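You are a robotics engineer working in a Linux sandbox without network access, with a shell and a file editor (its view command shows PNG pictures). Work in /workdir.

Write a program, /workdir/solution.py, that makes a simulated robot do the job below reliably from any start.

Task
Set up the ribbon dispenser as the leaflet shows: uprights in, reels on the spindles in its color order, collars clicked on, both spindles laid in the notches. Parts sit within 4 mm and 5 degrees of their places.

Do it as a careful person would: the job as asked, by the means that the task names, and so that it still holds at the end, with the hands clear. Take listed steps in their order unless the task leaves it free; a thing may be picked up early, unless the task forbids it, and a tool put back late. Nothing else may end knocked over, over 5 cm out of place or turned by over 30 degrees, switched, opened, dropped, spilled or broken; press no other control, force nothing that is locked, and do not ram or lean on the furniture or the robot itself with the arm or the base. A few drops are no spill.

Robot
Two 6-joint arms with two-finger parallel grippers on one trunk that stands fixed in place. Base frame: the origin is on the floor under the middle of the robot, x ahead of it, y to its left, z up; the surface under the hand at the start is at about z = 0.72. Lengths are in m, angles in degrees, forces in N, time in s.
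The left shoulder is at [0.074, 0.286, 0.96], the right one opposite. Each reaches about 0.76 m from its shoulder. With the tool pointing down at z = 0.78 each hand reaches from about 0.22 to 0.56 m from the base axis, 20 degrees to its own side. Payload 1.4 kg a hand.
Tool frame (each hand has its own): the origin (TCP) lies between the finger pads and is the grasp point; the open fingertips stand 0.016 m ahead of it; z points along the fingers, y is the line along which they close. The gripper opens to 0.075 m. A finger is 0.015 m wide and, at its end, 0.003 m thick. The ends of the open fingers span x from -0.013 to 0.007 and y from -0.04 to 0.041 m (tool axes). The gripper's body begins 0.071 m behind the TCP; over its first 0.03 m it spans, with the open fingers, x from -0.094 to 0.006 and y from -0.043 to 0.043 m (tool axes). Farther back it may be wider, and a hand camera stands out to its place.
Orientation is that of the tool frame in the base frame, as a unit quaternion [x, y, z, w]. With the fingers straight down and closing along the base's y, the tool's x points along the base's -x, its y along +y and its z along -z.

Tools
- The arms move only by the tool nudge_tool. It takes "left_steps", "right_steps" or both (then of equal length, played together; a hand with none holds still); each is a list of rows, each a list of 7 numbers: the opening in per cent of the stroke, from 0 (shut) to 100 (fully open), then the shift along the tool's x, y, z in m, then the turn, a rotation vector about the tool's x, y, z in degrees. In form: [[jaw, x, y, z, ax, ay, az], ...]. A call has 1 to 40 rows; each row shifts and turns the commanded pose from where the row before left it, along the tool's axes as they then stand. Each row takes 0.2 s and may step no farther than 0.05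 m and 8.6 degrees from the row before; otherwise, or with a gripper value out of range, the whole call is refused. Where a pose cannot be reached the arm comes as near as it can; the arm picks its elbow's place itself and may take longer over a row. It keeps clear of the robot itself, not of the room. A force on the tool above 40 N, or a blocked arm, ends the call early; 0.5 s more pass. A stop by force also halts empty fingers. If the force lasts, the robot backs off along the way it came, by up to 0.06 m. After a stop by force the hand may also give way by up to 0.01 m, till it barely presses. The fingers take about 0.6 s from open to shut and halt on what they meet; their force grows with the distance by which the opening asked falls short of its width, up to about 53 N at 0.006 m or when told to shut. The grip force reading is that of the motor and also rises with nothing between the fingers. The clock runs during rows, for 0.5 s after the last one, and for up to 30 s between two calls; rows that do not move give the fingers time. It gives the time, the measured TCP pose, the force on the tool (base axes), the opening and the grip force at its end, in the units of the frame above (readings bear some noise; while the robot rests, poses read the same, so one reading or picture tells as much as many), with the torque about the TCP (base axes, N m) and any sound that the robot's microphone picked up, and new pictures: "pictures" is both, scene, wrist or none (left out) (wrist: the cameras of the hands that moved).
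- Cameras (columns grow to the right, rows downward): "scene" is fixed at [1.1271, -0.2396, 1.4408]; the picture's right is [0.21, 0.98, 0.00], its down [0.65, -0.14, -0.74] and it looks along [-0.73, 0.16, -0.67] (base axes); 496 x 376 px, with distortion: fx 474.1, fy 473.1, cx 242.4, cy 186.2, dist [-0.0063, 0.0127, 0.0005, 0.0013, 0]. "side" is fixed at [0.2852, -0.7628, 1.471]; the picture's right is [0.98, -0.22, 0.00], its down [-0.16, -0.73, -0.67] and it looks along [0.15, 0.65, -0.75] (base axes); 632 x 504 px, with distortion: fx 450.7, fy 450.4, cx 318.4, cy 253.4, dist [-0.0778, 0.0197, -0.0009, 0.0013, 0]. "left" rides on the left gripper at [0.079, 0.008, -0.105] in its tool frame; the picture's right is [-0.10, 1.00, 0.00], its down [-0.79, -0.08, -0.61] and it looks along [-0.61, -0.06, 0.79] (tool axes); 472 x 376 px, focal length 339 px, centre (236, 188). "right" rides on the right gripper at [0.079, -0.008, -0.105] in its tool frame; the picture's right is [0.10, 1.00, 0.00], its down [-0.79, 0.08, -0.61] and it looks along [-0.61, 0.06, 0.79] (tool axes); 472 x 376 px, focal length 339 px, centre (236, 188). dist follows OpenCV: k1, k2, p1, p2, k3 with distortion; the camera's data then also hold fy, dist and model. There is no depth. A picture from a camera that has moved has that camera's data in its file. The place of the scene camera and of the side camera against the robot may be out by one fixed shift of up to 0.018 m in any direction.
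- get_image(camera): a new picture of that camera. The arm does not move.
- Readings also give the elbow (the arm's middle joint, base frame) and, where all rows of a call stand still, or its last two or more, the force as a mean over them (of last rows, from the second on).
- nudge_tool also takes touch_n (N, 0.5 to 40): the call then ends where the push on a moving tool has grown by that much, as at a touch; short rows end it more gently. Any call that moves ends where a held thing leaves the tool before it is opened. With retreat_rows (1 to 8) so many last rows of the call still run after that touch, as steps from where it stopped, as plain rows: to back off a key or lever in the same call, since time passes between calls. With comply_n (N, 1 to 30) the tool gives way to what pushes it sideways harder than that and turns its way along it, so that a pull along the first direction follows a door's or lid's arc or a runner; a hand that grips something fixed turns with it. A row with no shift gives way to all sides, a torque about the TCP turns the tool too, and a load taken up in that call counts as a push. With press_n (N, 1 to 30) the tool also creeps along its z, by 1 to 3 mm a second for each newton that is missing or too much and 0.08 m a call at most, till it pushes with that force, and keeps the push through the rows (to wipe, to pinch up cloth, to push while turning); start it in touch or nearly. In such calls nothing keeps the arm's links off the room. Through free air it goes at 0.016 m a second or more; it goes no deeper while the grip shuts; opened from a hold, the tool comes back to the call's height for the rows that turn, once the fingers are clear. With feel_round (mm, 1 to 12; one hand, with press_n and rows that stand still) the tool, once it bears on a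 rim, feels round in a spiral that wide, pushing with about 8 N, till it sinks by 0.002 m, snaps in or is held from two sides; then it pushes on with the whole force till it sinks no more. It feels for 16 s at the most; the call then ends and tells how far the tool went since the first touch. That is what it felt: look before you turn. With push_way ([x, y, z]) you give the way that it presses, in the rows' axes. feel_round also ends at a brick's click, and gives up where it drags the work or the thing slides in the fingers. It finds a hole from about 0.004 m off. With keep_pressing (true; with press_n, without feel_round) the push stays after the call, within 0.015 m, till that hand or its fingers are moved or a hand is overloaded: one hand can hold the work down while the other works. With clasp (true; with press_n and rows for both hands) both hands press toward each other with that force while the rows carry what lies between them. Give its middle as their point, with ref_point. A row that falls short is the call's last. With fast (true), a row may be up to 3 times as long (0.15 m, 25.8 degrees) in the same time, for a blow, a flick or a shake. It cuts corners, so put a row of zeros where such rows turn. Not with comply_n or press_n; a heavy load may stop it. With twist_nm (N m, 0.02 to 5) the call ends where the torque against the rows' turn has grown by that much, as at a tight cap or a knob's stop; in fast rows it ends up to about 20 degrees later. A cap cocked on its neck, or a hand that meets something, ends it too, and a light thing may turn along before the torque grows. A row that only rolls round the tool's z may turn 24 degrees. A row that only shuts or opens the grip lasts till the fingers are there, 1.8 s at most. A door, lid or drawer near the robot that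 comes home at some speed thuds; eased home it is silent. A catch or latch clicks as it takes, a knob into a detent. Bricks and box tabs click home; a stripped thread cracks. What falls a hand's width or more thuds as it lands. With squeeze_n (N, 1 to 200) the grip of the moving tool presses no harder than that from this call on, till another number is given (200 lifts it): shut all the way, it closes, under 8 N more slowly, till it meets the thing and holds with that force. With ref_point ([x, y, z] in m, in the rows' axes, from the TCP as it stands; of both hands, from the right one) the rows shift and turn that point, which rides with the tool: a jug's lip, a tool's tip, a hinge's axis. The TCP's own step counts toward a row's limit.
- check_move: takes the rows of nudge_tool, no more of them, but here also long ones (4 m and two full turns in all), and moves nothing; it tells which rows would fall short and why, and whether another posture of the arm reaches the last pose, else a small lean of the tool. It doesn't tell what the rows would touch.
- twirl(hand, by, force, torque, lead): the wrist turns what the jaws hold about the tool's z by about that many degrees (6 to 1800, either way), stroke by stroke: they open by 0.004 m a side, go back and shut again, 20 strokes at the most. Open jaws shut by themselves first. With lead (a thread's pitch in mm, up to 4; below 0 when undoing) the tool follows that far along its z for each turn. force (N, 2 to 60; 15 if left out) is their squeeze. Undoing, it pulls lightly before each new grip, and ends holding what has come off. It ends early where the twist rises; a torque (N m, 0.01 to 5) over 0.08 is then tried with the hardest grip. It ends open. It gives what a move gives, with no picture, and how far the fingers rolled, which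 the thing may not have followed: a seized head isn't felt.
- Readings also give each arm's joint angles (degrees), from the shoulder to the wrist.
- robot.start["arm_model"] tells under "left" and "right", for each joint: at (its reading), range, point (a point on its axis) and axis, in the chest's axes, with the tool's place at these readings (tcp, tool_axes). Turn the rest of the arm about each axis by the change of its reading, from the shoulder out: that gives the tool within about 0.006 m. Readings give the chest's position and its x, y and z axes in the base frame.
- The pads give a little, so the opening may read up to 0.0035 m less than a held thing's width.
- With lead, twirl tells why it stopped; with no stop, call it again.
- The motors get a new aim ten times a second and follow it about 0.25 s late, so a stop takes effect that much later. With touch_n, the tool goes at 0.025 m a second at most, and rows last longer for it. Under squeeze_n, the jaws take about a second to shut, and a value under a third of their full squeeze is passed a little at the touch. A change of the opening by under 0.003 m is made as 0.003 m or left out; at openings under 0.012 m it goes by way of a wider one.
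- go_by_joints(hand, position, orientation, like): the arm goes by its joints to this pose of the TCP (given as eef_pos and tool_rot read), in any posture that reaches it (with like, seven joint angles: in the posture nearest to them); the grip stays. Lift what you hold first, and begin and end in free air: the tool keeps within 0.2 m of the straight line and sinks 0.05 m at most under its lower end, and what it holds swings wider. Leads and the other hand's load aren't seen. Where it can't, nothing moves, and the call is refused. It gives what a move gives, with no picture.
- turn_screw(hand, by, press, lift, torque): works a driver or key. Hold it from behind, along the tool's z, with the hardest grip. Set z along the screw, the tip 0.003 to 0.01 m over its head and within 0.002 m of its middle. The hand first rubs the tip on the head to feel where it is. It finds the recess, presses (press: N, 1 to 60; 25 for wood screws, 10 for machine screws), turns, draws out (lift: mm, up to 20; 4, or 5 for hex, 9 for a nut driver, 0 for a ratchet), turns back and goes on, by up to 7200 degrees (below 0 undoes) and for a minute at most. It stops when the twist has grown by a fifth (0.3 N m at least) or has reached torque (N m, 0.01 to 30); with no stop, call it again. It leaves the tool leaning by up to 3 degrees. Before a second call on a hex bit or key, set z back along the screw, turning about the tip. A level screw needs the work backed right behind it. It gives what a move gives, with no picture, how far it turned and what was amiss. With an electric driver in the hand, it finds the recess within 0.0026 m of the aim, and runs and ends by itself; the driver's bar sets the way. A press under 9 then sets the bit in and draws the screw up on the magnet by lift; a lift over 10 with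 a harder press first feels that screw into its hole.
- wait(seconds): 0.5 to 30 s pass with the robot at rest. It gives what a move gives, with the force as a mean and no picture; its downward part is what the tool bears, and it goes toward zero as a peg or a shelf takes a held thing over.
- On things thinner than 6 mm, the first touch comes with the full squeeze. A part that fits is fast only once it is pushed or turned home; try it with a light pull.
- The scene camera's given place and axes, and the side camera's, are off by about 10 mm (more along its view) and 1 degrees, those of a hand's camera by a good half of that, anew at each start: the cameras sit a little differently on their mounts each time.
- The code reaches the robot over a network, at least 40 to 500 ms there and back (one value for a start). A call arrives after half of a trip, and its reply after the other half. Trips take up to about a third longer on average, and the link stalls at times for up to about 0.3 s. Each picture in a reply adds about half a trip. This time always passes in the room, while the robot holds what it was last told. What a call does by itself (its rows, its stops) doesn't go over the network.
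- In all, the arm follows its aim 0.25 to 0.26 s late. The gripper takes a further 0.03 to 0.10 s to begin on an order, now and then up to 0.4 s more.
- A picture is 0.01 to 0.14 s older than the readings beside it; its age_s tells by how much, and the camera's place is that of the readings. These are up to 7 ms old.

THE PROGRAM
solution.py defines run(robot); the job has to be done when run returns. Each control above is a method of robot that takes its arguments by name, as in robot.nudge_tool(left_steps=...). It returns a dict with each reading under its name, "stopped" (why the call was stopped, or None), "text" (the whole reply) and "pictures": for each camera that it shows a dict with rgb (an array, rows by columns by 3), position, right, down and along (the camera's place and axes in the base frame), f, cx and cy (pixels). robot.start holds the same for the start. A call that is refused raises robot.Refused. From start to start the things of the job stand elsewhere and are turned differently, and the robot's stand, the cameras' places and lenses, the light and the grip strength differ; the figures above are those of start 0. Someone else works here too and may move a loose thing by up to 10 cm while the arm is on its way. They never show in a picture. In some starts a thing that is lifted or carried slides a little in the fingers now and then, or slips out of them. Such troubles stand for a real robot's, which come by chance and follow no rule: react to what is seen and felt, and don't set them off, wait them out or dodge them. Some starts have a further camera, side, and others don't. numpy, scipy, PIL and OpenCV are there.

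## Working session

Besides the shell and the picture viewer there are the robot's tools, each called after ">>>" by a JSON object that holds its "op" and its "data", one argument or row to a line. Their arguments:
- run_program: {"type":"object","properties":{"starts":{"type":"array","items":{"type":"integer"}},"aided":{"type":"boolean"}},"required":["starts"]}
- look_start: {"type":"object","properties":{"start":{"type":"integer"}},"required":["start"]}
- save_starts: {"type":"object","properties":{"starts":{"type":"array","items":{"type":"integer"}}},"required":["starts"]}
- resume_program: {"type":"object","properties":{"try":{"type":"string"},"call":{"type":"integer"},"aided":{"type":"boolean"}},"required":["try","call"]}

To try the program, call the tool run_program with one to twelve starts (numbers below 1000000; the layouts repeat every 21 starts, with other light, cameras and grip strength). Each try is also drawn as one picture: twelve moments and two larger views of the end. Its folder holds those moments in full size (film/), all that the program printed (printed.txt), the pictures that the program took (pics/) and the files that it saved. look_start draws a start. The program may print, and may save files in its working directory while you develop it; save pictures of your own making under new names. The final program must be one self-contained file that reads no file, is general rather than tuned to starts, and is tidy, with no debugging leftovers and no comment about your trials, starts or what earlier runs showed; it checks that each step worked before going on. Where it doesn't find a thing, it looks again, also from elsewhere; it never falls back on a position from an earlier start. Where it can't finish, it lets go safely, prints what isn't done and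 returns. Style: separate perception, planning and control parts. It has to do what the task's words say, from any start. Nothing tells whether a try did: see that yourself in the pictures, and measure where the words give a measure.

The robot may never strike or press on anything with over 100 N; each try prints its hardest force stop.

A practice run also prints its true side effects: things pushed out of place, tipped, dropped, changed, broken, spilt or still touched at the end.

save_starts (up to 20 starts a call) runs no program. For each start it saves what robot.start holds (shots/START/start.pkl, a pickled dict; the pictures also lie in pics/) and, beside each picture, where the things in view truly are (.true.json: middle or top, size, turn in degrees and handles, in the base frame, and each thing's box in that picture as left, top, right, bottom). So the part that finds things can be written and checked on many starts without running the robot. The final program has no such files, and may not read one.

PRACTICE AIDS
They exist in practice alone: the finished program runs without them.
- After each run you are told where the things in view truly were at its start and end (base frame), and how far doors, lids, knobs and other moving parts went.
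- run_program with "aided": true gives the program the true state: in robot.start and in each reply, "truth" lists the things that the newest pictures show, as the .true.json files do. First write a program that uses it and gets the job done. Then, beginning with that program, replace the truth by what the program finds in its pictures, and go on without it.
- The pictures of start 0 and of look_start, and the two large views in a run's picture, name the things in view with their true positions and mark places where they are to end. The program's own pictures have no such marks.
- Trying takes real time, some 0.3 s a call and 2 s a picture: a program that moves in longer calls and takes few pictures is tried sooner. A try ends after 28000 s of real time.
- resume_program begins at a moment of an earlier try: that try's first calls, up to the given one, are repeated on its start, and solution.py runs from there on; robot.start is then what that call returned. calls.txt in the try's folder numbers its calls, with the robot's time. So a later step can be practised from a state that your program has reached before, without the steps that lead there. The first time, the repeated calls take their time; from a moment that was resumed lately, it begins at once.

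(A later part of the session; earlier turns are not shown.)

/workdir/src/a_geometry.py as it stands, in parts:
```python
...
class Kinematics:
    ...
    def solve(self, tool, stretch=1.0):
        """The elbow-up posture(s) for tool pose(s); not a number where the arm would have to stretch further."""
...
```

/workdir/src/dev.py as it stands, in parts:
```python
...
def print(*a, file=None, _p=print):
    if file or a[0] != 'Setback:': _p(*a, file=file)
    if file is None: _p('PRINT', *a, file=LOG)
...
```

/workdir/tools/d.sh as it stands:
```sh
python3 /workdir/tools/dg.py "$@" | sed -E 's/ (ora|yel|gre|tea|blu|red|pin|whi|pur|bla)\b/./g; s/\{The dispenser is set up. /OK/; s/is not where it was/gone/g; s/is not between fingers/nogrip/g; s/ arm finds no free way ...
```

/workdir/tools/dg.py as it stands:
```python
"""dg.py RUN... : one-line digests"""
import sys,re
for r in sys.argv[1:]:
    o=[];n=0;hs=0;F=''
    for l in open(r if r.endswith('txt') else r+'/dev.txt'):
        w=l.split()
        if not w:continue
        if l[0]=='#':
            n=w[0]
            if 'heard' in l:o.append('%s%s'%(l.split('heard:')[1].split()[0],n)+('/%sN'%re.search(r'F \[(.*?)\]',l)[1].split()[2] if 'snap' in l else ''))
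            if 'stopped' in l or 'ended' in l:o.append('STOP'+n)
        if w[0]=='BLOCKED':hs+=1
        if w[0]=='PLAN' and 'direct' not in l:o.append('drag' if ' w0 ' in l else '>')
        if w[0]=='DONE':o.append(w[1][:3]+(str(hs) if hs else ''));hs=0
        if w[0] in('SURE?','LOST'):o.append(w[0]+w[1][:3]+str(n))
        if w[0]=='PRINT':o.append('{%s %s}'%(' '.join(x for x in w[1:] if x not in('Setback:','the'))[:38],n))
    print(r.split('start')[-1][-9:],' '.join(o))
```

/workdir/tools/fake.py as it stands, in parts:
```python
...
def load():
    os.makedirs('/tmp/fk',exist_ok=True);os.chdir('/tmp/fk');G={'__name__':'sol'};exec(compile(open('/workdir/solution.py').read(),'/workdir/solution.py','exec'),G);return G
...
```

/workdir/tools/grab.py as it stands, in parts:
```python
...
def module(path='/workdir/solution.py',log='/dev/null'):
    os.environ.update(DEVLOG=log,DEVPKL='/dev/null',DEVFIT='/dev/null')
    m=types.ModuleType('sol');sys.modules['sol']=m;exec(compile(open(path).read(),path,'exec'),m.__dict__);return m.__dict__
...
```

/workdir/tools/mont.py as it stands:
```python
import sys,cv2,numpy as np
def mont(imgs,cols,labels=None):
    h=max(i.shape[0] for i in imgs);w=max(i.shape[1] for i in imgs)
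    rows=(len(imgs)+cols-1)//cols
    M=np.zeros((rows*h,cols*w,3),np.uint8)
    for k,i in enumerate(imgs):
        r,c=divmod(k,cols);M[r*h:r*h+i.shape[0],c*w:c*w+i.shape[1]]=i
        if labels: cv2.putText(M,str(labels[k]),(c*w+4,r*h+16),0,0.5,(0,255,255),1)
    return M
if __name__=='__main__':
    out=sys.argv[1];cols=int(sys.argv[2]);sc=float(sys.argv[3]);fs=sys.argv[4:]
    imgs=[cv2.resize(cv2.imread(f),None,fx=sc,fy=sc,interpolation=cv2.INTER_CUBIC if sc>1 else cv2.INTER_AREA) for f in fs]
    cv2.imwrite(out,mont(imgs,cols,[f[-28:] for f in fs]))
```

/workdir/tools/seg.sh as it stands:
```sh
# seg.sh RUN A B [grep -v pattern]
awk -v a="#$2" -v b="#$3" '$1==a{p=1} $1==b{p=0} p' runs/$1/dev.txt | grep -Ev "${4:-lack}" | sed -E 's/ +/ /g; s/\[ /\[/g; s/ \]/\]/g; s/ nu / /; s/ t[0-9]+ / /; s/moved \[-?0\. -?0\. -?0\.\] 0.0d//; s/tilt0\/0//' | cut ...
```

>>> {"op": "run_program", "data": {
  "starts": [86,88,89,90,92,93,98,99],
  "aided": true
}}

```text
start 86: the program ran to its end; ended at 1382 s after 305 calls; force stops 0; side effects: rr red on the floor; picture: runs/019_start86/film.png
truly, at the start (base frame, m): ribbon dispenser base middle [0.461, 0.088, 0.731], turned -83.0 degrees; notched upright middle [0.227, 0.351, 0.765], turned -85.0 degrees; notched upright middle [0.271, 0.355, 0.765], turned -85.0 degrees; ribbon spindle middle [0.449, 0.41, 0.731], turned 89.0 degrees; satin reel middle [0.205, 0.103, 0.733], turned -134.0 degrees; satin reel middle [0.337, -0.101, 0.733], turned -76.0 degrees; satin reel middle [0.613, -0.106, 0.733], turned -103.0 degrees; satin reel middle [0.328, -0.195, 0.733], turned -93.0 degrees; satin reel middle [0.443, -0.118, 0.733], turned 174.0 degrees; ribbon spindle middle [0.605, 0.199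, 0.731], turned -8.0 degrees; satin reel middle [0.219, -0.065, 0.733], turned -70.0 degrees; satin reel middle [0.323, 0.089, 0.733], turned 87.0 degrees; satin reel middle [0.506, -0.203, 0.733], turned 162.0 degrees; satin reel middle [0.289, 0.218, 0.733], turned 180.0 degrees; satin reel middle [0.226, -0.169, 0.733], turned -94.0 degrees; spindle collar middle [0.326, -0.001, 0.726], turned 96.0 degrees
truly, at the end (base frame, m): ribbon dispenser base middle [0.461, 0.088, 0.731], turned -83.0 degrees; notched upright middle [0.227, 0.351, 0.765], turned -85.0 degrees; notched upright middle [0.271, 0.355, 0.765], turned -85.0 degrees; ribbon spindle middle [0.449, 0.41, 0.731], turned 89.0 degrees; satin reel middle [0.337, -0.101, 0.733], turned -76.0 degrees; satin reel middle [0.613, -0.106, 0.733], turned -103.0 degrees; satin reel middle [0.328, -0.195, 0.733], turned -93.0 degrees; satin reel middle [0.443, -0.118, 0.733], turned 174.0 degrees; ribbon spindle middle [0.605, 0.199, 0.731], turned -8.0 degrees; satin reel middle [0.219, -0.065, 0.733], turned -70.0 degrees; satin reel middle [0.323, 0.089, 0.733], turned 87.0 degrees; satin reel middle [0.506, -0.203, 0.733], turned 162.0 degrees; satin reel middle [0.289, 0.218, 0.733], turned 180.0 degrees; satin reel middle [0.226, -0.169, 0.733], turned -94.0 degrees; spindle collar middle [0.326, -0.001, 0.726], turned 96.0 degrees; spindle collar middle [0.604, 0.059, 0.726], turned -67.0 degrees
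Stopped, because cannot find the red reel. Not done: uprights in; reels on the spindles; collars clicked on; spindles laid in the notches.

start 88: the program ran to its end; ended at 2576 s after 906 calls; force stops 0; side effects: none; picture: runs/019_start88/film.png
truly, at the start (base frame, m): ribbon dispenser base middle [0.45, -0.07, 0.731], turned -90.0 degrees; notched upright middle [0.251, 0.193, 0.765], turned -69.0 degrees; notched upright middle [0.292, 0.209, 0.765], turned -69.0 degrees; ribbon spindle middle [0.588, -0.032, 0.731], turned -153.0 degrees; satin reel middle [0.247, -0.042, 0.733], turned -22.0 degrees; satin reel middle [0.598, -0.297, 0.733], turned 2.0 degrees; satin reel middle [0.521, -0.23, 0.733], turned -93.0 degrees; satin reel middle [0.252, -0.259, 0.733], turned 66.0 degrees; satin reel middle [0.6, -0.202, 0.733], turned 97.0 degrees; ribbon spindle middle [0.582, 0.132, 0.731], turned -66.0 degrees; satin reel middle [0.501, -0.336, 0.733], turned 134.0 degrees; satin reel middle [0.307, -0.166, 0.733], turned -88.0 degrees; satin reel middle [0.347, -0.291, 0.733], turned 174.0 degrees; satin reel middle [0.236, 0.057, 0.733], turned -77.0 degrees; satin reel middle [0.241, -0.358, 0.733], turned 154.0 degrees; spindle collar middle [0.458, -0.249, 0.726], turned -1.0 degrees
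truly, at the end (base frame, m): ribbon dispenser base middle [0.449, -0.07, 0.731], turned -90.0 degrees; notched upright middle [0.45, -0.153, 0.765], turned -180.0 degrees; notched upright middle [0.449, 0.014, 0.765], turned 0.0 degrees; ribbon spindle middle [0.494, 0.146, 0.822], turned 29.0 degrees; satin reel middle [0.494, 0.145, 0.767], turned 37.0 degrees; satin reel middle [0.493, 0.145, 0.793], turned 47.0 degrees; satin reel middle [0.493, 0.145, 0.819], turned 15.0 degrees; satin reel middle [0.409, -0.095, 0.77], turned -179.0 degrees; satin reel middle [0.575, -0.177, 0.733], turned -69.0 degrees; ribbon spindle middle [0.487, -0.068, 0.786], turned 180.0 degrees; satin reel middle [0.487, -0.013, 0.785], turned 180.0 degrees; satin reel middle [0.487, -0.039, 0.785], turned 180.0 degrees; satin reel middle [0.487, -0.065, 0.784], turned 180.0 degrees; satin reel middle [0.487, -0.092, 0.784], turned 0.0 degrees; satin reel middle [0.487, -0.12, 0.784], turned 180.0 degrees; spindle collar middle [0.537, -0.346, 0.735], turned 67.0 degrees
Stopped, because cannot find the spindle. Not done: spindles laid in the notches.

start 89: the program ran to its end; ended at 229 s after 62 calls; force stops 0; side effects: none; picture: runs/019_start89/film.png
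truly, at the start (base frame, m): ribbon dispenser base middle [0.544, 0.082, 0.731], turned -90.0 degrees; notched upright middle [0.327, 0.384, 0.765], turned -103.0 degrees; notched upright middle [0.37, 0.374, 0.765], turned -103.0 degrees; ribbon spindle middle [0.416, 0.309, 0.731], turned -39.0 degrees; satin reel middle [0.682, 0.06, 0.733], turned -30.0 degrees; satin reel middle [0.477, -0.073, 0.733], turned 92.0 degrees; satin reel middle [0.643, -0.083, 0.733], turned -88.0 degrees; satin reel middle [0.324, -0.086, 0.733], turned -83.0 degrees; satin reel middle [0.555, -0.173, 0.733], turned -110.0 degrees; ribbon spindle middle [0.588, 0.392, 0.731], turned 73.0 degrees; satin reel middle [0.356, -0.275, 0.733], turned 53.0 degrees; satin reel middle [0.413, 0.075, 0.733], turned -79.0 degrees; satin reel middle [0.459, -0.217, 0.733], turned -83.0 degrees; satin reel middle [0.342, 0.194, 0.733], turned -179.0 degrees; satin reel middle [0.345, -0.17, 0.733], turned -80.0 degrees; spindle collar middle [0.413, 0.197, 0.726], turned -94.0 degrees
truly, at the end (base frame, m): ribbon dispenser base middle [0.544, 0.082, 0.731], turned -90.0 degrees; notched upright middle [0.525, 0.308, 0.743], turned -90.0 degrees; notched upright middle [0.369, 0.374, 0.765], turned -103.0 degrees; ribbon spindle middle [0.416, 0.309, 0.731], turned -39.0 degrees; satin reel middle [0.662, 0.069, 0.733], turned -31.0 degrees; satin reel middle [0.477, -0.073, 0.733], turned 92.0 degrees; satin reel middle [0.643, -0.083, 0.733], turned -88.0 degrees; satin reel middle [0.324, -0.086, 0.733], turned -83.0 degrees; satin reel middle [0.555, -0.173, 0.733], turned -110.0 degrees; ribbon spindle middle [0.588, 0.392, 0.731], turned 73.0 degrees; satin reel middle [0.356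, -0.275, 0.733], turned 53.0 degrees; satin reel middle [0.413, 0.075, 0.733], turned -79.0 degrees; satin reel middle [0.459, -0.217, 0.733], turned -83.0 degrees; satin reel middle [0.342, 0.194, 0.733], turned -179.0 degrees; satin reel middle [0.345, -0.17, 0.733], turned -80.0 degrees; spindle collar middle [0.413, 0.197, 0.726], turned -94.0 degrees
Stopped, because the upright cannot be brought to its place. Not done: uprights in; reels on the spindles; collars clicked on; spindles laid in the notches.

start 90: the program ran to its end; ended at 1912 s after 727 calls; force stops 0; side effects: none; picture: runs/019_start90/film.png
truly, at the start (base frame, m): ribbon dispenser base middle [0.552, 0.09, 0.731], turned -85.0 degrees; notched upright middle [0.347, 0.33, 0.765], turned -73.0 degrees; notched upright middle [0.389, 0.343, 0.765], turned -73.0 degrees; ribbon spindle middle [0.677, 0.164, 0.731], turned -136.0 degrees; satin reel middle [0.285, 0.108, 0.733], turned -77.0 degrees; satin reel middle [0.429, -0.094, 0.733], turned -103.0 degrees; satin reel middle [0.617, -0.19, 0.733], turned 128.0 degrees; satin reel middle [0.331, -0.074, 0.733], turned -100.0 degrees; satin reel middle [0.56, -0.09, 0.733], turned -83.0 degrees; ribbon spindle middle [0.581, 0.383, 0.731], turned 102.0 degrees; satin reel middle [0.512, -0.19, 0.733], turned -95.0 degrees; satin reel middle [0.338, 0.027, 0.733], turned -91.0 degrees; satin reel middle [0.401, -0.194, 0.733], turned -86.0 degrees; satin reel middle [0.321, 0.205, 0.733], turned -93.0 degrees; satin reel middle [0.312, -0.171, 0.733], turned -23.0 degrees; spindle collar middle [0.713, 0.009, 0.726], turned -167.0 degrees
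truly, at the end (base frame, m): ribbon dispenser base middle [0.535, 0.092, 0.731], turned -83.0 degrees; notched upright middle [0.545, 0.009, 0.765], turned 7.0 degrees; notched upright middle [0.525, 0.175, 0.765], turned 7.0 degrees; ribbon spindle middle [0.498, 0.087, 0.786], turned -173.0 degrees; satin reel middle [0.492, 0.142, 0.784], turned 7.0 degrees; satin reel middle [0.495, 0.116, 0.784], turned -173.0 degrees; satin reel middle [0.498, 0.089, 0.784], turned -172.0 degrees; satin reel middle [0.501, 0.062, 0.784], turned -173.0 degrees; satin reel middle [0.505, 0.035, 0.784], turned -173.0 degrees; ribbon spindle middle [0.573, 0.095, 0.786], turned 7.0 degrees; satin reel middle [0.567, 0.15, 0.784], turned -173.0 degrees; satin reel middle [0.569, 0.124, 0.785], turned -173.0 degrees; satin reel middle [0.572, 0.098, 0.784], turned -173.0 degrees; satin reel middle [0.576, 0.07, 0.784], turned -173.0 degrees; satin reel middle [0.579, 0.044, 0.785], turned -173.0 degrees; spindle collar middle [0.581, 0.025, 0.786], turned -173.0 degrees
The dispenser is set up.

start 92: the program ran to its end; ended at 1546 s after 648 calls; force stops 0; side effects: none; picture: runs/019_start92/film.png
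truly, at the start (base frame, m): ribbon dispenser base middle [0.45, 0.08, 0.731], turned -90.0 degrees; notched upright middle [0.246, 0.392, 0.765], turned -100.0 degrees; notched upright middle [0.289, 0.385, 0.765], turned -100.0 degrees; ribbon spindle middle [0.481, 0.23, 0.731], turned -95.0 degrees; satin reel middle [0.305, 0.056, 0.733], turned -128.0 degrees; satin reel middle [0.319, -0.047, 0.733], turned -101.0 degrees; satin reel middle [0.6, -0.062, 0.733], turned 144.0 degrees; satin reel middle [0.212, -0.071, 0.733], turned -42.0 degrees; satin reel middle [0.552, -0.191, 0.733], turned 160.0 degrees; ribbon spindle middle [0.628, 0.093, 0.731], turned 1.0 degrees; satin reel middle [0.36, -0.164, 0.733], turned -148.0 degrees; satin reel middle [0.211, 0.027, 0.733], turned -19.0 degrees; satin reel middle [0.252, -0.317, 0.733], turned 27.0 degrees; satin reel middle [0.269, 0.174, 0.733], turned 123.0 degrees; satin reel middle [0.264, -0.218, 0.733], turned -71.0 degrees; spindle collar middle [0.525, -0.112, 0.726], turned 175.0 degrees
truly, at the end (base frame, m): ribbon dispenser base middle [0.45, 0.08, 0.731], turned -90.0 degrees; notched upright middle [0.449, -0.004, 0.765], turned 180.0 degrees; notched upright middle [0.45, 0.164, 0.765], turned 180.0 degrees; ribbon spindle middle [0.488, 0.08, 0.786], turned 0.0 degrees; satin reel middle [0.412, 0.136, 0.784], turned 180.0 degrees; satin reel middle [0.412, 0.11, 0.784], turned 180.0 degrees; satin reel middle [0.412, 0.083, 0.785], turned 180.0 degrees; satin reel middle [0.411, 0.056, 0.785], turned 0.0 degrees; satin reel middle [0.412, 0.029, 0.784], turned 180.0 degrees; ribbon spindle middle [0.412, 0.081, 0.786], turned 0.0 degrees; satin reel middle [0.489, 0.136, 0.784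], turned 180.0 degrees; satin reel middle [0.488, 0.11, 0.784], turned 180.0 degrees; satin reel middle [0.488, 0.084, 0.784], turned 0.0 degrees; satin reel middle [0.488, 0.056, 0.785], turned 0.0 degrees; satin reel middle [0.488, 0.029, 0.784], turned 180.0 degrees; spindle collar middle [0.411, 0.01, 0.786], turned 180.0 degrees
The dispenser is set up.

start 93: the program ran to its end; ended at 1359 s after 511 calls; force stops 0; side effects: none; picture: runs/019_start93/film.png
truly, at the start (base frame, m): ribbon dispenser base middle [0.556, -0.007, 0.731], turned 7.0 degrees; notched upright middle [0.281, 0.184, 0.765], turned -84.0 degrees; notched upright middle [0.325, 0.189, 0.765], turned -84.0 degrees; ribbon spindle middle [0.576, 0.246, 0.731], turned -73.0 degrees; satin reel middle [0.238, -0.067, 0.733], turned -32.0 degrees; satin reel middle [0.403, -0.245, 0.733], turned -53.0 degrees; satin reel middle [0.348, -0.104, 0.733], turned 5.0 degrees; satin reel middle [0.291, -0.21, 0.733], turned 89.0 degrees; satin reel middle [0.596, -0.199, 0.733], turned 65.0 degrees; ribbon spindle middle [0.55, 0.14, 0.822], turned -91.0 degrees; satin reel middle [0.408, -0.339, 0.733], turned -82.0 degrees; satin reel middle [0.644, -0.324, 0.733], turned -173.0 degrees; satin reel middle [0.302, -0.469, 0.733], turned 99.0 degrees; satin reel middle [0.291, 0.031, 0.733], turned 34.0 degrees; satin reel middle [0.301, -0.377, 0.733], turned -126.0 degrees; spindle collar middle [0.407, 0.25, 0.726], turned -28.0 degrees
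truly, at the end (base frame, m): ribbon dispenser base middle [0.556, -0.007, 0.731], turned 7.0 degrees; notched upright middle [0.638, 0.004, 0.765], turned -83.0 degrees; notched upright middle [0.473, -0.018, 0.765], turned -82.0 degrees; ribbon spindle middle [0.425, 0.144, 0.822], turned -20.0 degrees; satin reel middle [0.424, 0.144, 0.767], turned 43.0 degrees; satin reel middle [0.425, 0.145, 0.793], turned -24.0 degrees; satin reel middle [0.425, 0.145, 0.819], turned 20.0 degrees; satin reel middle [0.426, 0.144, 0.845], turned 118.0 degrees; satin reel middle [0.425, 0.144, 0.871], turned 91.0 degrees; ribbon spindle middle [0.559, -0.046, 0.786], turned -82.0 degrees; satin reel middle [0.614, -0.038, 0.785], turned -82.0 degrees; satin reel middle [0.588, -0.041, 0.784], turned -82.0 degrees; satin reel middle [0.562, -0.045, 0.785], turned 97.0 degrees; satin reel middle [0.535, -0.049, 0.785], turned -82.0 degrees; satin reel middle [0.509, -0.052, 0.784], turned -82.0 degrees; spindle collar middle [0.425, 0.144, 0.893], turned -43.0 degrees
Stopped, because the spindle is not where it was. Not done: spindles laid in the notches.

start 98: the program ran to its end; ended at 152 s after 35 calls; force stops 0; side effects: none; picture: runs/019_start98/film.png
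truly, at the start (base frame, m): ribbon dispenser base middle [0.654, 0.006, 0.731], turned 138.0 degrees; notched upright middle [0.364, 0.236, 0.765], turned -101.0 degrees; notched upright middle [0.407, 0.227, 0.765], turned -101.0 degrees; ribbon spindle middle [0.727, 0.236, 0.731], turned 54.0 degrees; satin reel middle [0.373, 0.072, 0.733], turned -94.0 degrees; satin reel middle [0.422, -0.363, 0.733], turned 74.0 degrees; satin reel middle [0.644, -0.186, 0.733], turned 101.0 degrees; satin reel middle [0.418, -0.176, 0.733], turned -79.0 degrees; satin reel middle [0.734, -0.29, 0.733], turned 105.0 degrees; ribbon spindle middle [0.575, 0.262, 0.731], turned -178.0 degrees; satin reel middle [0.607, -0.286, 0.733], turned -154.0 degrees; satin reel middle [0.39, -0.018, 0.733], turned -83.0 degrees; satin reel middle [0.518, -0.211, 0.733], turned -89.0 degrees; satin reel middle [0.468, 0.1, 0.733], turned 2.0 degrees; satin reel middle [0.366, -0.271, 0.733], turned -90.0 degrees; spindle collar middle [0.48, -0.069, 0.726], turned -14.0 degrees
truly, at the end (base frame, m): ribbon dispenser base middle [0.654, 0.006, 0.731], turned 138.0 degrees; notched upright middle [0.364, 0.236, 0.765], turned -101.0 degrees; notched upright middle [0.407, 0.227, 0.765], turned -101.0 degrees; ribbon spindle middle [0.727, 0.236, 0.731], turned 54.0 degrees; satin reel middle [0.373, 0.072, 0.733], turned -94.0 degrees; satin reel middle [0.422, -0.363, 0.733], turned 74.0 degrees; satin reel middle [0.644, -0.186, 0.733], turned 101.0 degrees; satin reel middle [0.418, -0.176, 0.733], turned -79.0 degrees; satin reel middle [0.696, -0.286, 0.733], turned 103.0 degrees; ribbon spindle middle [0.575, 0.262, 0.731], turned -178.0 degrees; satin reel middle [0.607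, -0.286, 0.733], turned -154.0 degrees; satin reel middle [0.39, -0.018, 0.733], turned -83.0 degrees; satin reel middle [0.518, -0.211, 0.733], turned -89.0 degrees; satin reel middle [0.468, 0.1, 0.733], turned 2.0 degrees; satin reel middle [0.366, -0.271, 0.733], turned -90.0 degrees; spindle collar middle [0.48, -0.069, 0.726], turned -14.0 degrees
Stopped, because the upright cannot be brought to its place. Not done: uprights in; reels on the spindles; collars clicked on; spindles laid in the notches.

start 99: the program ran to its end; ended at 629 s after 210 calls; force stops 0; side effects: none; picture: runs/019_start99/film.png
truly, at the start (base frame, m): ribbon dispenser base middle [0.48, 0.006, 0.731], turned 175.0 degrees; notched upright middle [0.288, 0.28, 0.765], turned -90.0 degrees; notched upright middle [0.332, 0.28, 0.765], turned -90.0 degrees; ribbon spindle middle [0.25, 0.029, 0.726], turned 88.0 degrees; satin reel middle [0.267, 0.162, 0.733], turned -103.0 degrees; satin reel middle [0.385, -0.142, 0.733], turned -90.0 degrees; satin reel middle [0.644, 0.162, 0.733], turned 175.0 degrees; satin reel middle [0.299, -0.201, 0.733], turned 112.0 degrees; satin reel middle [0.656, -0.082, 0.733], turned -4.0 degrees; ribbon spindle middle [0.635, 0.054, 0.731], turned 155.0 degrees; satin reel middle [0.432, -0.225, 0.733], turned -53.0 degrees; satin reel middle [0.276, -0.042, 0.733], turned -58.0 degrees; satin reel middle [0.64, -0.196, 0.733], turned 112.0 degrees; satin reel middle [0.479, 0.354, 0.733], turned 145.0 degrees; satin reel middle [0.27, -0.314, 0.733], turned -28.0 degrees; spindle collar middle [0.337, 0.131, 0.726], turned -111.0 degrees
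truly, at the end (base frame, m): ribbon dispenser base middle [0.48, 0.006, 0.731], turned 175.0 degrees; notched upright middle [0.563, -0.002, 0.765], turned -95.0 degrees; notched upright middle [0.396, 0.013, 0.765], turned -95.0 degrees; ribbon spindle middle [0.453, 0.303, 0.757], turned 160.0 degrees; satin reel middle [0.267, 0.162, 0.733], turned -103.0 degrees; satin reel middle [0.385, -0.142, 0.733], turned -90.0 degrees; satin reel middle [0.644, 0.162, 0.733], turned 175.0 degrees; satin reel middle [0.299, -0.201, 0.733], turned 112.0 degrees; satin reel middle [0.319, 0.033, 0.733], turned 41.0 degrees; ribbon spindle middle [0.46, 0.138, 0.731], turned 87.0 degrees; satin reel middle [0.432, -0.225, 0.733], turned -53.0 degrees; satin reel middle [0.276, -0.042, 0.733], turned -58.0 degrees; satin reel middle [0.548, -0.212, 0.733], turned 110.0 degrees; satin reel middle [0.48, 0.358, 0.733], turned 145.0 degrees; satin reel middle [0.27, -0.314, 0.733], turned -28.0 degrees; spindle collar middle [0.337, 0.131, 0.726], turned -111.0 degrees
Stopped, because the spindle cannot be brought to its place. Not done: reels on the spindles; collars clicked on; spindles laid in the notches.
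```

```bash
cd /workdir; bash tools/d.sh runs/019_start* | cut -c1-900; echo; bash tools/seg.sh 019_start86 22 45 | head -50
```

```text
86 drag thud,#31 SURE?red#32 LOSTred#40 {cannot find. reel #106} {cannot find. reel #172} {cannot find. reel #238} {cannot find. reel #304} {Stopped, because cannot find. reel. #304}
88 upr upr spi {a pose was out of reach #103}... tea1 >. spi.. {white reel does not go in #334} whi6.. snap#433/22.N col STOP#470 {right hand was stopped #470} col SURE?spi#470 {spindle gone #475} SURE?spi#475 {spindle gone #555} SURE?spi#555 STOP#565 {left hand was stopped #565} LOSTspi#565 spi2 SURE?spi#603 thud#614 SURE?spi#636 LOSTspi#644 {cannot find spindle #710} {cannot find spindle #775} {cannot find spindle #840} {cannot find spindle #905} {Stopped, because cannot find spindle.  #905}
89 drag. drag col STOP#54 {left hand was stopped #54} LOSTupr#54 {upright cannot be brought to its place #61} {upright cannot be brought to its place #61} {upright cannot be brought to its place #61} {upright cannot be brought to its place #61} {Stopped, because upright cannot be bro #61}
90 > {spindle nogrip #37} LOSTspi#37 spi drag SURE?col#65 LOSTcol#72 drag SURE?col#92 LOSTcol#100 drag > col SURE?gre#160 upr upr > spi >..... STOP#348 {left hand was stopped #348} LOSTspi#348 spi.. > {white reel gone #427} SURE?whi#427 LOSTwhi#434 drag >... snap#560/18.5N col > snap#634/12.3N col1 SURE?spi#638 > spi SURE?spi#685 spi SURE?spi#723 spi SURE?spi#725 spi OK#727}
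92 > spi SURE?ora#63 LOSTora#71 upr upr spi >. >.... spi.. >. >. >. snap#485/-0.6N col snap#558/18.9N col SURE?spi#562 > spi SURE?spi#615 spi SURE?spi#645 spi SURE?spi#646 spi OK#648}
93 > upr upr >. >. > {right noway #179} {right noway #180} {right noway #181}.. >. spi..... {collar gone #378} SURE?col#378 LOSTcol#385 snap#424/14.9N col snap#458/20.N col SURE?spi#462 spi SURE?spi#497 {spindle gone #501} SURE?spi#501 {spindle gone #504} SURE?spi#504 {spindle gone #507} SURE?spi#507 {spindle gone #510} {Stopped, because spindle is not where  #510}
98 drag. {upright cannot be brought to its place #34} {upright cannot be brought to its place #34} {upright cannot be brought to its place #34} {upright cannot be brought to its place #34} {Stopped, because upright cannot be bro #34}
99 > spi upr upr > STOP#135 {left hand was stopped #135} LOSTspi#135 > > {green reel gone #188} SURE?gre#188 LOSTgre#192 > {spindle cannot be brought to its place #209} {spindle cannot be brought to its place #209} {spindle cannot be brought to its place #209} {spindle cannot be brought to its place #209} {Stopped, because spindle cannot be bro #209}

#22 r 19 [313.4 -417.5 1110.] F [-1.7 1.7 -4.5] w74.9 g0 
 see green reel False 0.11(1.2) 0.13(1.1) n151  err[-0.9 1.6 -0.] 
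 see white reel False 0.34(0.2) 0.33(0.2) n78  err[-0.9 1.7 0.] 
 see green reel False 0.20(1.9) 0.41(3.1) n98  err[-1.1 1.5 -0.1] 
 EVID base [460. 90. 731.] 0.98 err[-1. 2. 0.] 
 see base True 1.00(0.6) n191 moved [0. -0.1 -0.] 0.0d err[-1. 1.9 -0.] 
 see base True 0.92(0.7) n223  err[-0.9 1.9 -0.] 
 see base True 1.00(0.6) n178  err[-0.9 1.9 -0.] 
 see base True 1.00(0.7) n258  err[-0.9 1.9 -0.] 
 see base True 0.97(0.3) n50  err[-0.9 1.9 -0.] 
 see base True 0.96(0.4) n194  err[-0.9 1.9 -0.] 
 see base True 0.95(0.6) n274  err[-0.9 1.9 -0.] 
 see base True 0.96(0.6) n392  err[-0.9 1.9 -0.] 
 see base True 0.99(0.2) n309  err[-0.9 1.9 -0.] 
 see base True 0.89(0.6) n96  err[-0.9 1.9 -0.] 
 see base True 0.98(0.9) n289  err[-0.9 1.9 -0.] 
 EVID stand [374. 298. 733.2] 0.98 
 see stand True 1.00(0.7) n135 moved [-0.1 -0.6 0.] 0.0d 
 see stand True 0.99(0.5) n119 moved [0.1 0. 0.] 0.0d 
 see stand True 1.00(0.7) n132  
 see stand True 1.00(0.4) n79  
 see stand True 1.00(0.5) n128 moved [-0. -0.1 -0.] 0.0d 
 see stand True 0.96(0.4) n53  
 see stand True 0.97(0.5) n106  
 EVID stand [492. 298. 733.2] 0.98 
 see stand True 1.00(0.7) n124 moved [1.1 -0.6 0.] 0.0d 
 see stand True 0.99(0.5) n145 moved [0.1 0. 0.] 0.0d 
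 see stand True 1.00(0.6) n127  
 see stand True 0.98(0.6) n124  
 see stand True 0.98(0.6) n119  
 see stand True 0.97(0.5) n94  
 see stand True 0.96(0.4) n120 moved [0.1 0. -0.] 0.0d 
 EVID upright [469.7 7.5 765.] 0.45 
 EVID upright [450.1 173.4 765.] 0.19 
 EVID upright [226. 354. 765.] 0.78 err[-1. 3. 0.] 
 EVID upright [270. 358. 765.] 0.91 err[-1. 3. 0.] 
 see upright True 0.84(0.7) n80 moved [-0.6 -0.6 0.] 0.0d err[-1.6 2.4 0.] 
 see upright True 0.85(1.8) n99 moved [-0.1 0.2 -0.] 0.5d err[-1.7 2.6 -0.] tilt0/1
 see upright True 1.00(1.4) n115 moved [-0. -0. 0.] 0.3d err[-1.7 2.6 -0.] 
 see upright True 0.89(0.6) n182 moved [-0. -0.1 0.] 0.0d err[-1.7 2.5 0.] 
 see upright True 0.89(0.4) n40  err[-1.7 2.5 0.] 
 see upright True 0.93(1.2) n199 moved [-0.1 0.1 0.] 0.0d err[-1.8 2.6 0.] 
 EVID upright [469.7 7.5 765.] 0.41 
 EVID upright [450.3 173.4 765.] 0.19 
 EVID upright [226. 354. 765.] 0.85 err[-1. 3. 0.] 
 EVID upright [230. 318. 765.] 0.45 err[3. -33. 0.] 
 EVID upright [224. 390. 765.] 0.47 err[-3. 39. 0.] 
 EVID upright [690. 638. 765.] 0.23 
 EVID upright [738. 638. 765.] 0.33 
 see upright True 0.97(1.0) n52 moved [-0.3 -0.6 0.] 0.1d err[-1.3 2.4 0.] 
```

```bash
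cd /workdir; cat > s <<'E'
#!/bin/bash
# s START A B [grep -v pattern]  (latest run of that start)
d=$(ls -d /workdir/runs/*_start$1 | tail -1)
awk -v a="#$2" -v b="#$3" '$1==a{p=1} $1==b{p=0} p' $d/dev.txt | grep -Ev "${4:-lack|see .* True|EVID|route}" | sed -E 's/ +/ /g; s/\[ /[/g; s/ \]/]/g; s/ nu / /; s/ t[0-9]+ / /; s/moved \[-?0\. -?0\. -?0\.\] 0.0d//; s/tilt0\/0//; s/\. / /g; s/\.\]/]/g; /^#/s/([0-9])\.[0-9]/\1/g; s/ reel//; s/ g0//; s/ F / F/' | cut -c1-200
E
chmod +x s; ./s 86 22 34 | tail -22; python3 tools/pv.py runs/019_start86 '23,24,31' 3 1
```

```text
#22 r 19 [313 -417 1110] F[-1 1 -4] w74 
 see green False 0.11(1.2) 0.13(1.1) n151  err[-0.9 1.6 -0] 
 see white False 0.34(0.2) 0.33(0.2) n78  err[-0.9 1.7 0] 
 see green False 0.20(1.9) 0.41(3.1) n98  err[-1.1 1.5 -0.1] 
 PLAN red w0 at [203.2 105.9 733] -0.25 19.7s right pitch 25 h37 [207.1 120.4 720]
#23 r 27 [220 88 820] F[0 0 0] w0 g43 PIC
#24 r 6 [215 96 795] F[0 -1 1] w0 g43 PIC
#25 r 5 [211 100 780] F[-0 -1 1] w0 g43 
#26 r 4 [209 104 768] F[-4 -6 1] w0 g43 
#27 r 5 [207 104 760] F[-4 -7 4] w0 g43 
#28 r 5 [209 113 760] F[-0 -4 2] w0 g43 
#29 r 4 [211 120 766] F[0 1 -1] w0 g43 
#30 r 8 [219 107 811] F[0 0 -0] w0 g42 PIC
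 see red False 0.18(1.5) 0.19(1.4) 0.18(0.9) n260  
#31 r 2 [219 107 813] F[-1 -0 -0] w14 heard: thud, thud
#32 r 6 [225 95 857] F[3 4 -1] w14 
SURE? red 1 False
#33 r 25 [317 -419 1106] F[3 0 4] w14 
```

View /workdir/v/a.jpg

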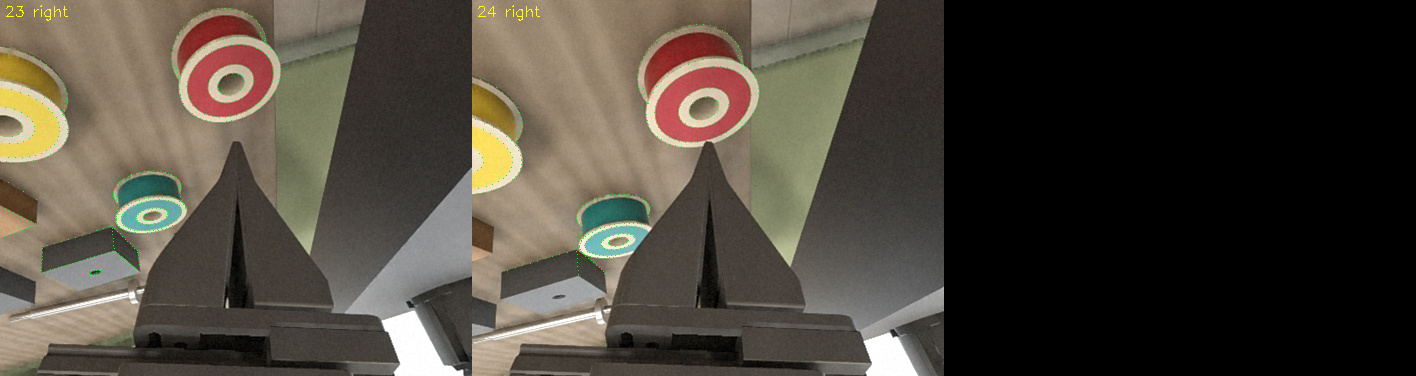

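```bash
cd /workdir; python3 tools/pv.py runs/019_start86 '30' 1 1; cp v/a.jpg v/b.jpg; ./s 90 22 102 'lack|see .* True|EVID|route|^#.*w7[45]' | cut -c1-150
```

```text
 see white False 0.15(1.2) 0.19(1.3) n86  err[0.4 -6.4 0] 
 PLAN spindle w10 at [678.7 157.5 733.2] -0.24 0.4s left pitch -60 h89 [420 -54 738]
#23 l 23 [662 171 787] F[-4 0 0] w27 PIC
 trace spindle True 0.81 moved [-0.7 -0.8 0] err[1 -7.2 2.2] tilt94/95
#24 l 6 [671 163 764] F[-1 1 -0] w27 PIC
 trace spindle True 0.80 moved [0.6 0.6 -0] err[1.6 -6.6 2.2] tilt94/95
#25 l 4 [680 161 755] F[3 0 1] w27 
#26 l 4 [682 159 743] F[6 -1 1] w27 
#27 l 1 [678 159 726] F[-5 3 1] w27 
#28 l 9 [675 160 731] F[-12 4 7] w27 
#29 l 10 [690 156 725] F[5 -1 -3] w27 
#30 l 9 [682 161 731] F[-5 0 4] w27 
#31 l 6 [678 161 744] F[-5 2 3] w27 
#32 l 7 [700 157 732] F[-5 1 2] w27 
#33 l 4 [693 158 732] F[3 -1 -1] w27 
#34 l 1 [690 158 736] F[-5 1 2] w27 
#35 l 7 [672 163 731] F[-2 0 3] w27 
#36 l 8 [686 163 722] F[2 -0 0] w27 
#37 l 2 [692 161 728] F[-0 0 0] w0 g40 
PRINT Setback: the spindle is not between the fingers
LOST spindle
#38 l 2 [694 163 730] F[2 -1 -0] w14 
#39 l 7 [690 165 792] F[-2 1 0] w14 
DONE spindle None
 PLAN collar w0 at [712 2.4 726] -1.45 5.2s left pitch 49 h19 [667 80.4 720]
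#45 l 27 [679 18 777] F[-0 0 0] w0 g36 PIC
#46 l 6 [690 13 757] F[12 -5 -4] w0 g36 PIC
#47 l 4 [697 9 746] F[-0 0 1] w0 g36 
#48 l 4 [701 9 732] F[9 -3 -5] w0 g35 
#49 l 4 [706 9 731] F[-7 3 1] w0 g36 
#50 l 1 [709 8 739] F[-5 2 0] w0 g36 
#51 l 8 [694 17 717] F[-2 1 3] w0 g35 
#52 l 7 [697 17 724] F[7 -2 -4] w0 g35 
#53 l 5 [712 11 730] F[1 -0 -0] w0 g35 
#54 l 1 [710 11 731] F[2 -1 -1] w0 g36 
#55 l 1 [708 9 735] F[-6 3 1] w0 g35 
#56 l 7 [699 11 707] F[2 -0 -0] w0 g35 
#57 l 4 [701 16 717] F[3 -4 -1] w0 g36 
#58 l 6 [717 26 776] F[-0 -0 3] w0 g36 
#59 l 7 [682 51 746] F[-4 0 2] w0 g35 
#60 l 5 [657 78 718] F[5 -2 -2] w0 g36 
#61 l 4 [655 90 717] F[3 -2 0] w0 g35 
#62 l 5 [660 95 732] F[0 -0 -1] w0 g35 
#63 l 8 [634 103 776] F[5 -0 -3] w0 g36 PIC
 see collar False 0.08(1.1) 0.05(1.1) 0.05(0.7) n94  
#64 l 2 [635 103 776] F[2 -1 -0] w14 
#65 l 6 [611 110 816] F[8 -3 -4] w14 
SURE? collar 1 False
 see collar False 0.00(0.0) 0.00(0.0) 0.07(3.0) n61  
 see collar False 0.05(0.8) 0.05(0.7) 0.06(2.9) n71  
 see collar False 0.08(1.5) 0.08(1.4) 0.10(1.0) n87  
 see collar False 0.00(0.0) 0.00(0.0) 0.04(2.4) n77  
LOST collar
#75 get_image {'camera': 'scene'}
#77 get_image {'camera': 'scene'}
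 PLAN collar w0 at [719.7 0.7 726] -1.83 8.1s left pitch 49 h19 [666.7 -52.3 720]
#78 l 27 [683 19 777] F[-3 2 1] w0 g40 PIC
#79 l 6 [700 10 764] F[3 -1 0] w0 g41 PIC
#80 l 5 [699 10 726] F[2 -0 -0] w0 g41 
#81 l 4 [705 9 744] F[3 -1 -1] w0 g40 
#82 l 6 [717 5 734] F[-3 1 1] w0 g41 
#83 l 1 [715 5 732] F[6 -2 -4] w0 g41 
#84 l 7 [720 4 732] F[-4 1 3] w0 g41 
#85 l 5 [715 -10 745] F[-3 1 4] w0 g41 
#86 l 11 [686 -4 714] F[-10 6 9] w0 g41 
#87 l 8 [673 -28 701] F[5 -1 -1] w0 g41 
#88 l 6 [689 -45 755] F[-15 11 9] w0 g41 
#89 l 5 [648 -45 721] F[-7 4 -0] w0 g41 
#90 l 8 [620 -42 770] F[1 -1 -1] w0 g41 PIC
 see collar False 0.06(0.6) 0.10(0.6) 0.21(3.1) n90  
#91 l 2 [619 -43 771] F[2 -0 -1] w14 
#92 l 6 [596 -35 811] F[2 -1 -1] w14 
SURE? collar 1 False
#93 l 25 [310 416 1101] F[1 0 0] w14 
 see collar False 0.03(1.2) 0.03(1.2) 0.05(1.9) n94  
 see base False 0.00(0.0) 0.32(2.3) n108  err[1.1 -4.4 -0.1] 
 see white False 0.13(4.0) 0.11(2.8) n82  err[-1.2 -5.6 0.1] 
 see orange False 0.05(0.6) 0.11(1.6) n26  err[-1.1 -4.8 -0] 
 see collar False 0.29(1.7) 0.21(1.1) 0.30(0.6) n94  
 see collar False 0.06(0.3) 0.06(0.2) 0.20(2.1) n90  
 see collar False 0.13(1.2) 0.13(1.1) 0.11(2.0) n94  
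LOST collar
```

View /workdir/v/b.jpg

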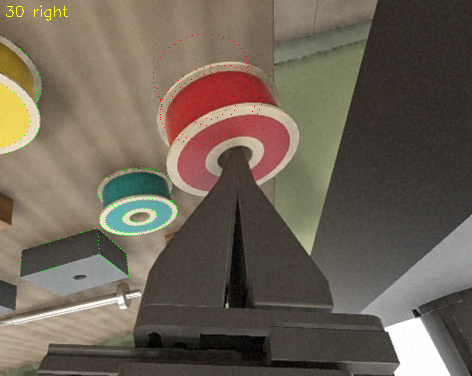

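```bash
cd /workdir; cat > tools/cm.py <<'E'
"""cm.py START A B: commanded vs read"""
import sys,glob,pickle,numpy as np
from grab import module
G=module();np.set_printoptions(precision=1,suppress=True,linewidth=200)
def calls(st):
    f=open(sorted(glob.glob('/workdir/runs/*_start%s'%st))[-1]+'/calls.pkl','rb')
    while 1:
        try:yield pickle.load(f)
        except EOFError:return
def commands(st):
  for n,(name,k,r) in enumerate(calls(st)):
    if n==0:K={h:G['Kinematics'](h,r) for h in G['HANDS']};C={h:G['Stance'](h,r,0).tool for h in K}
    for h in K:
        if h+'_steps' in k:
            for row in k[h+'_steps']:C[h]=C[h]@G['from_twist'](np.array(row[1:])*G['spread'](1e3,1))
            s=G['Stance'](h,r,0);yield n,h,k,r,C[h],K[h].solve(C[h],np.inf),s
            if r['stopped'] or 'out of reach' in r['text']:C[h]=s.tool
if __name__=='__main__':
  for n,h,k,r,c,q,s in commands(sys.argv[1]):
    if n>=int(sys.argv[3]):break
    if n>=int(sys.argv[2]):print(n,h[0],len(k[h+'_steps']),'t%.1f'%r['clock'],(c[:3,3]*1e3).round(),'d',((s.tool-c)[:3,3]*1e3).round(),'q',np.degrees(q).round(),'dq',np.degrees(s.posture-q))
E
python3 tools/cm.py 90 24 38;python3 tools/cm.py 90 52 60; cat > tools/t40.py <<'E'
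from cm import *
for st in sys.argv[1:]:
  R={}
  for n,h,k,r,c,q,s in commands(st):
    if not r['stopped']:R.setdefault((h[0],int(np.clip(np.degrees(q[2])//20,1,5))),[]).append((s.tool-c)[2,3]*1e3)
  print(st,*['%s%d:%.1f'%(h,b*20,np.median(np.abs(np.diff(v)))) for (h,b),v in sorted(R.items()) if len(v)>8])
E
python3 tools/t40.py 60 62 63 65 67 69 82 88 89 90 92 93 99
```

```text
24 l 6 t113.1 [672. 164. 764.] d [-1. -1.  1.] q [ 13.  75.  39.  33.  84. -37.] dq [ 0.   0.1 -0.7  1.   0.   0. ]
25 l 4 t114.7 [679. 162. 750.] d [ 1. -0.  5.] q [ 14.  80.  31.  35.  86. -35.] dq [ 0.  -0.7  0.6 -0.2 -0.2 -0.3]
26 l 4 t116.1 [683. 160. 737.] d [-0. -0.  7.] q [ 14.  86.  22.  39.  86. -34.] dq [-0.1 -2.7  4.1 -1.6 -0.4 -0.2]
27 l 1 t117.2 [683. 160. 729.] d [-4. -0. -3.] q [ 14.  87.  21.  38.  86. -34.] dq [ 0.  -0.3  0.8  0.4 -0.2  0. ]
28 l 9 t119.6 [652. 168. 690.] d [24. -7. 41.] q [ 14.  87.  30.  37.  86. -34.] dq [ 0.  -4.3  1.5 -3.4 -0.2  0.1]
29 l 10 t122.2 [694. 158. 730.] d [-3. -1. -4.] q [ 14.  88.  21.  34.  86. -34.] dq [ 0.1  1.2 -2.   1.6  0.1  0.2]
30 l 9 t124.6 [654. 168. 700.] d [28. -7. 32.] q [ 14.  90.  21.  43.  86. -35.] dq [-0.  -3.   1.4 -5.5 -0.1  0. ]
31 l 6 t126.5 [669. 167. 724.] d [10. -5. 20.] q [ 14.  87.  21.  42.  86. -34.] dq [ 0.2 -0.1 -3.3  1.  -0.   0.1]
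32 l 7 t128.5 [697. 160. 728.] d [ 3. -3.  4.] q [ 14.  88.  21.  33.  86. -35.] dq [ 0.2  0.4 -1.5  0.3  0.  -0. ]
33 l 4 t130.0 [689. 162. 728.] d [ 4. -3.  4.] q [ 14.  88.  21.  36.  86. -34.] dq [ 0.2  0.6 -1.6  0.  -0.1  0.2]
34 l 1 t130.9 [686. 163. 728.] d [ 4. -4.  8.] q [ 13.  88.  21.  37.  85. -35.] dq [ 0.3  1.2 -3.9  1.6  0.3  0.2]
35 l 7 t132.9 [655. 171. 708.] d [18. -7. 23.] q [ 13.  89.  21.  44.  85. -35.] dq [ 0.2 -0.1 -3.6 -0.8 -0.3  0.1]
36 l 8 t135.2 [692. 164. 726.] d [-5. -1. -3.] q [ 13.  88.  21.  35.  85. -35.] dq [ 0.1  0.4 -0.6  1.6 -0.3  0.1]
37 l 2 t136.4 [692. 164. 726.] d [ 0. -2.  2.] q [ 13.  88.  21.  35.  85. -35.] dq [ 0.1 -0.8  1.  -0.6 -0.1  0.2]
52 l 7 t194.9 [704.  17. 736.] d [ -6.   0. -11.] q [22. 92. 21. 23. 96. 89.] dq [ 0.1  0.5  0.4  0.8 -0.   0.4]
53 l 5 t196.6 [716.  11. 738.] d [-3.  0. -8.] q [22. 93. 21. 16. 97. 89.] dq [-0.   1.7 -2.5  1.9 -0.1  0.1]
54 l 1 t197.4 [713.  10. 740.] d [-2.  1. -8.] q [22. 93. 21. 18. 96. 89.] dq [-0.   1.  -0.7  0.4  0.1  0.2]
55 l 1 t198.2 [710.   8. 741.] d [-2.  1. -5.] q [22. 93. 21. 19. 96. 89.] dq [ 0.1 -0.8  2.5 -1.2  0.2  0.1]
56 l 7 t200.3 [700.  12. 710.] d [-0.  0. -2.] q [22. 95. 22. 19. 96. 89.] dq [-0.   1.9 -3.5  2.1  0.1  0.3]
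57 l 4 t201.7 [696.  24. 710.] d [ 5. -7.  7.] q [21. 94. 22. 22. 95. 88.] dq [ 0.4  0.2 -0.8 -1.6  0.1  0.7]
58 l 6 t203.6 [688.  48. 710.] d [ 30. -22.  67.] q [19. 83. 45.  9. 94. 87.] dq [ 0.6 -3.5  0.  -7.7 -0.8  1.3]
59 l 7 t205.6 [665.  71. 713.] d [ 18. -20.  34.] q [18. 74. 61.  3. 94. 86.] dq [ 0.8 -1.4  0.4 -6.6 -1.6  1.3]
60 l40:2.1 l60:2.1 l80:1.6 l100:1.1 r40:1.9 r60:1.9 r80:1.7 r100:1.3
62 l40:1.4 l60:3.1 l80:2.1 l100:1.2 r20:6.1 r40:1.6 r60:1.5 r80:2.5 r100:1.0
63 l20:3.1 l40:2.5 l60:1.3 l80:2.2 l100:1.1 r40:2.1 r60:2.6 r80:2.5 r100:1.2
65 l40:2.0 l60:2.4 l80:1.6 l100:1.1 r40:1.7 r60:1.8 r80:1.1 r100:1.2
67 l40:2.7 l60:2.7 l80:2.4 l100:0.9 r40:2.8 r60:2.3 r80:2.1 r100:1.1
69 l40:2.1 l60:2.2 l80:1.6 l100:1.4
82 l40:2.4 l60:2.3 l80:1.6 l100:1.2 r40:1.6 r60:1.9 r80:1.3 r100:1.6
88 l20:1.5 l40:2.0 l60:1.7 l80:1.6 l100:1.0 r40:4.8 r60:2.6 r80:2.1 r100:2.5
89 l80:1.5 l100:1.1
90 l20:4.7 l40:2.5 l60:1.5 l80:1.5 l100:1.0 r20:2.6 r40:1.7 r60:1.7 r80:2.0 r100:1.4
92 l40:1.6 l60:1.4 l80:2.0 l100:1.5 r40:1.3 r60:2.0 r80:1.8 r100:1.8
93 l40:2.5 l60:1.7 l80:2.3 l100:0.9 r40:2.2 r60:1.6 r80:1.0 r100:1.1
99 l60:1.9 l80:0.5 l100:0.7 r40:1.5 r60:2.6 r80:1.6 r100:1.2
```

```bash
cd /workdir; ./s 89 49 55;  ./s 89 60 62 'lack|see'|tail -9|head -6; echo; ./s 99 131 136; echo; ./s 90 344 349; echo; ./s 88 462 476; echo; ./s 88 560 566
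```

```text
#49 l 4 [324 379 809] F[-0 -0 1] w27 
#50 l 4 [324 383 796] F[0 -0 1] w27 
#51 l 1 [325 385 789] F[-0 -0 1] w27 
#52 l 2 [325 385 789] F[-0 0 0] w9 g60 
#53 l 8 [322 385 824] F[2 -0 -1] w9 g60 PIC
#54 l 22 [496 244 897] F[0 0 0] w0 g46 PIC stopped in row 11 (left hand): the held thing left the tool; the commanded pose is now the measured one
PRINT Setback: the left hand was stopped
LOST upright
 EVID upright [760 288 765] 0.54 
 EVID upright [680 274 765] 0.28 
 EVID upright [736 284 765] 0.40 
 EVID upright [682 78 765] 0.22 
PRINT Setback: the upright cannot be brought to its place
PRINT Setback: the upright cannot be brought to its place

#131 l 4 [428 237 886] F[0 3 11] w9 g56 
 HEIGHT spindle [20.5 0.5 30.2]
#132 l 11 [420 241 887] F[2 -1 2] w9 g55 
 HEIGHT spindle [4.9 -0.5 30.4]
 BLOCKED
#133 l 5 [421 240 887] F[-0 1 6] w9 g56 PIC
#134 get_image {'camera': 'right'}
#135 l 11 [415 243 862] F[-0 1 0] w0 g38 stopped in row 6 (left hand): the held thing left the tool; the commanded pose is now the measured one
PRINT Setback: the left hand was stopped
LOST spindle

#344 l 1 [689 188 729] F[-7 1 3] w26 
#345 l 1 [692 188 732] F[-1 -0 2] w26 
#346 l 2 [693 187 729] F[5 -1 0] w10 g53 
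#347 l 8 [681 191 742] F[2 -1 -1] w10 g53 PIC
#348 l 31 [674 199 838] F[-3 -0 -3] w0 g41 PIC stopped in row 6 (left hand): the held thing left the tool; the commanded pose is now the measured one
PRINT Setback: the left hand was stopped
LOST spindle

#462 r 1 [489 132 917] F[3 3 1] w14 
#463 r 1 [489 133 918] F[6 6 1] w14 
#464 r 1 [490 133 919] F[6 6 1] w14 
#465 r 1 [492 132 919] F[0 0 1] w14 
#466 r 6 [495 133 914] F[5 3 4] w14 
#467 r 6 [494 134 913] F[3 3 6] w14 
#468 r 6 [497 135 911] F[0 0 7] w14 
#469 r 6 [499 135 910] F[-0 -0 9] w14 
#470 r 6 [505 142 918] F[0 1 -0] w14 stops so far: 1 stopped in row 6 (right hand): the arm was blocked (hand on something outside); the commanded pose is now the measured one
PRINT Setback: the right hand was stopped
DONE collar [-0.3 0.2 0.2 0.1 -0.2 -0]
SURE? spindle 0 False
#471 r 26 [321 -415 1119] F[1 0 1] w14 stops so far: 1
#472 l 7 [306 279 942] F[0 -0 -0] w74 PIC stops so far: 1
 PLAN spindle w58 at [379.7 147 821.2] -0.36 0.1s right pitch -50 h94 direct
#473 l 14 [310 411 1108] F[-2 -0 -5] w74 stops so far: 1
#474 r 37 [347 134 865] F[-0 -2 -0] w74 PIC stops so far: 1
 see spindle False 0.41(1.0) 0.41(0.7) 0.45(1.9) n33  err[4.7 2 -0.8] 
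#475 r 6 [356 133 843] F[-0 0 1] w74 PIC stops so far: 1
PRINT Setback: the spindle is not where it was
SURE? spindle 0 False

#560 l 6 [465 -47 830] F[-0 1 0] w74 PIC stops so far: 1
 see teal False 0.41(1.6) 0.43(1.3) 0.45(0.8) n179  err[0.9 -1.2 -0.3] tilt82/83
 see collar False 0.31(1.8) 0.46(1.7) 0.42(1.8) n36  
#561 l 5 [468 -57 813] F[-5 5 1] w74 stops so far: 1
#562 l 4 [473 -59 801] F[-1 2 3] w74 stops so far: 1
#563 l 4 [474 -62 795] F[-1 2 0] w74 stops so far: 1
#564 l 2 [476 -64 796] F[0 -0 0] w56 g32 stops so far: 1
#565 l 11 [477 -63 851] F[-4 1 0] w22 PIC stops so far: 1 stopped in row 11 (left hand): the held thing left the tool; the commanded pose is now the measured one
PRINT Setback: the left hand was stopped
LOST spindle
```

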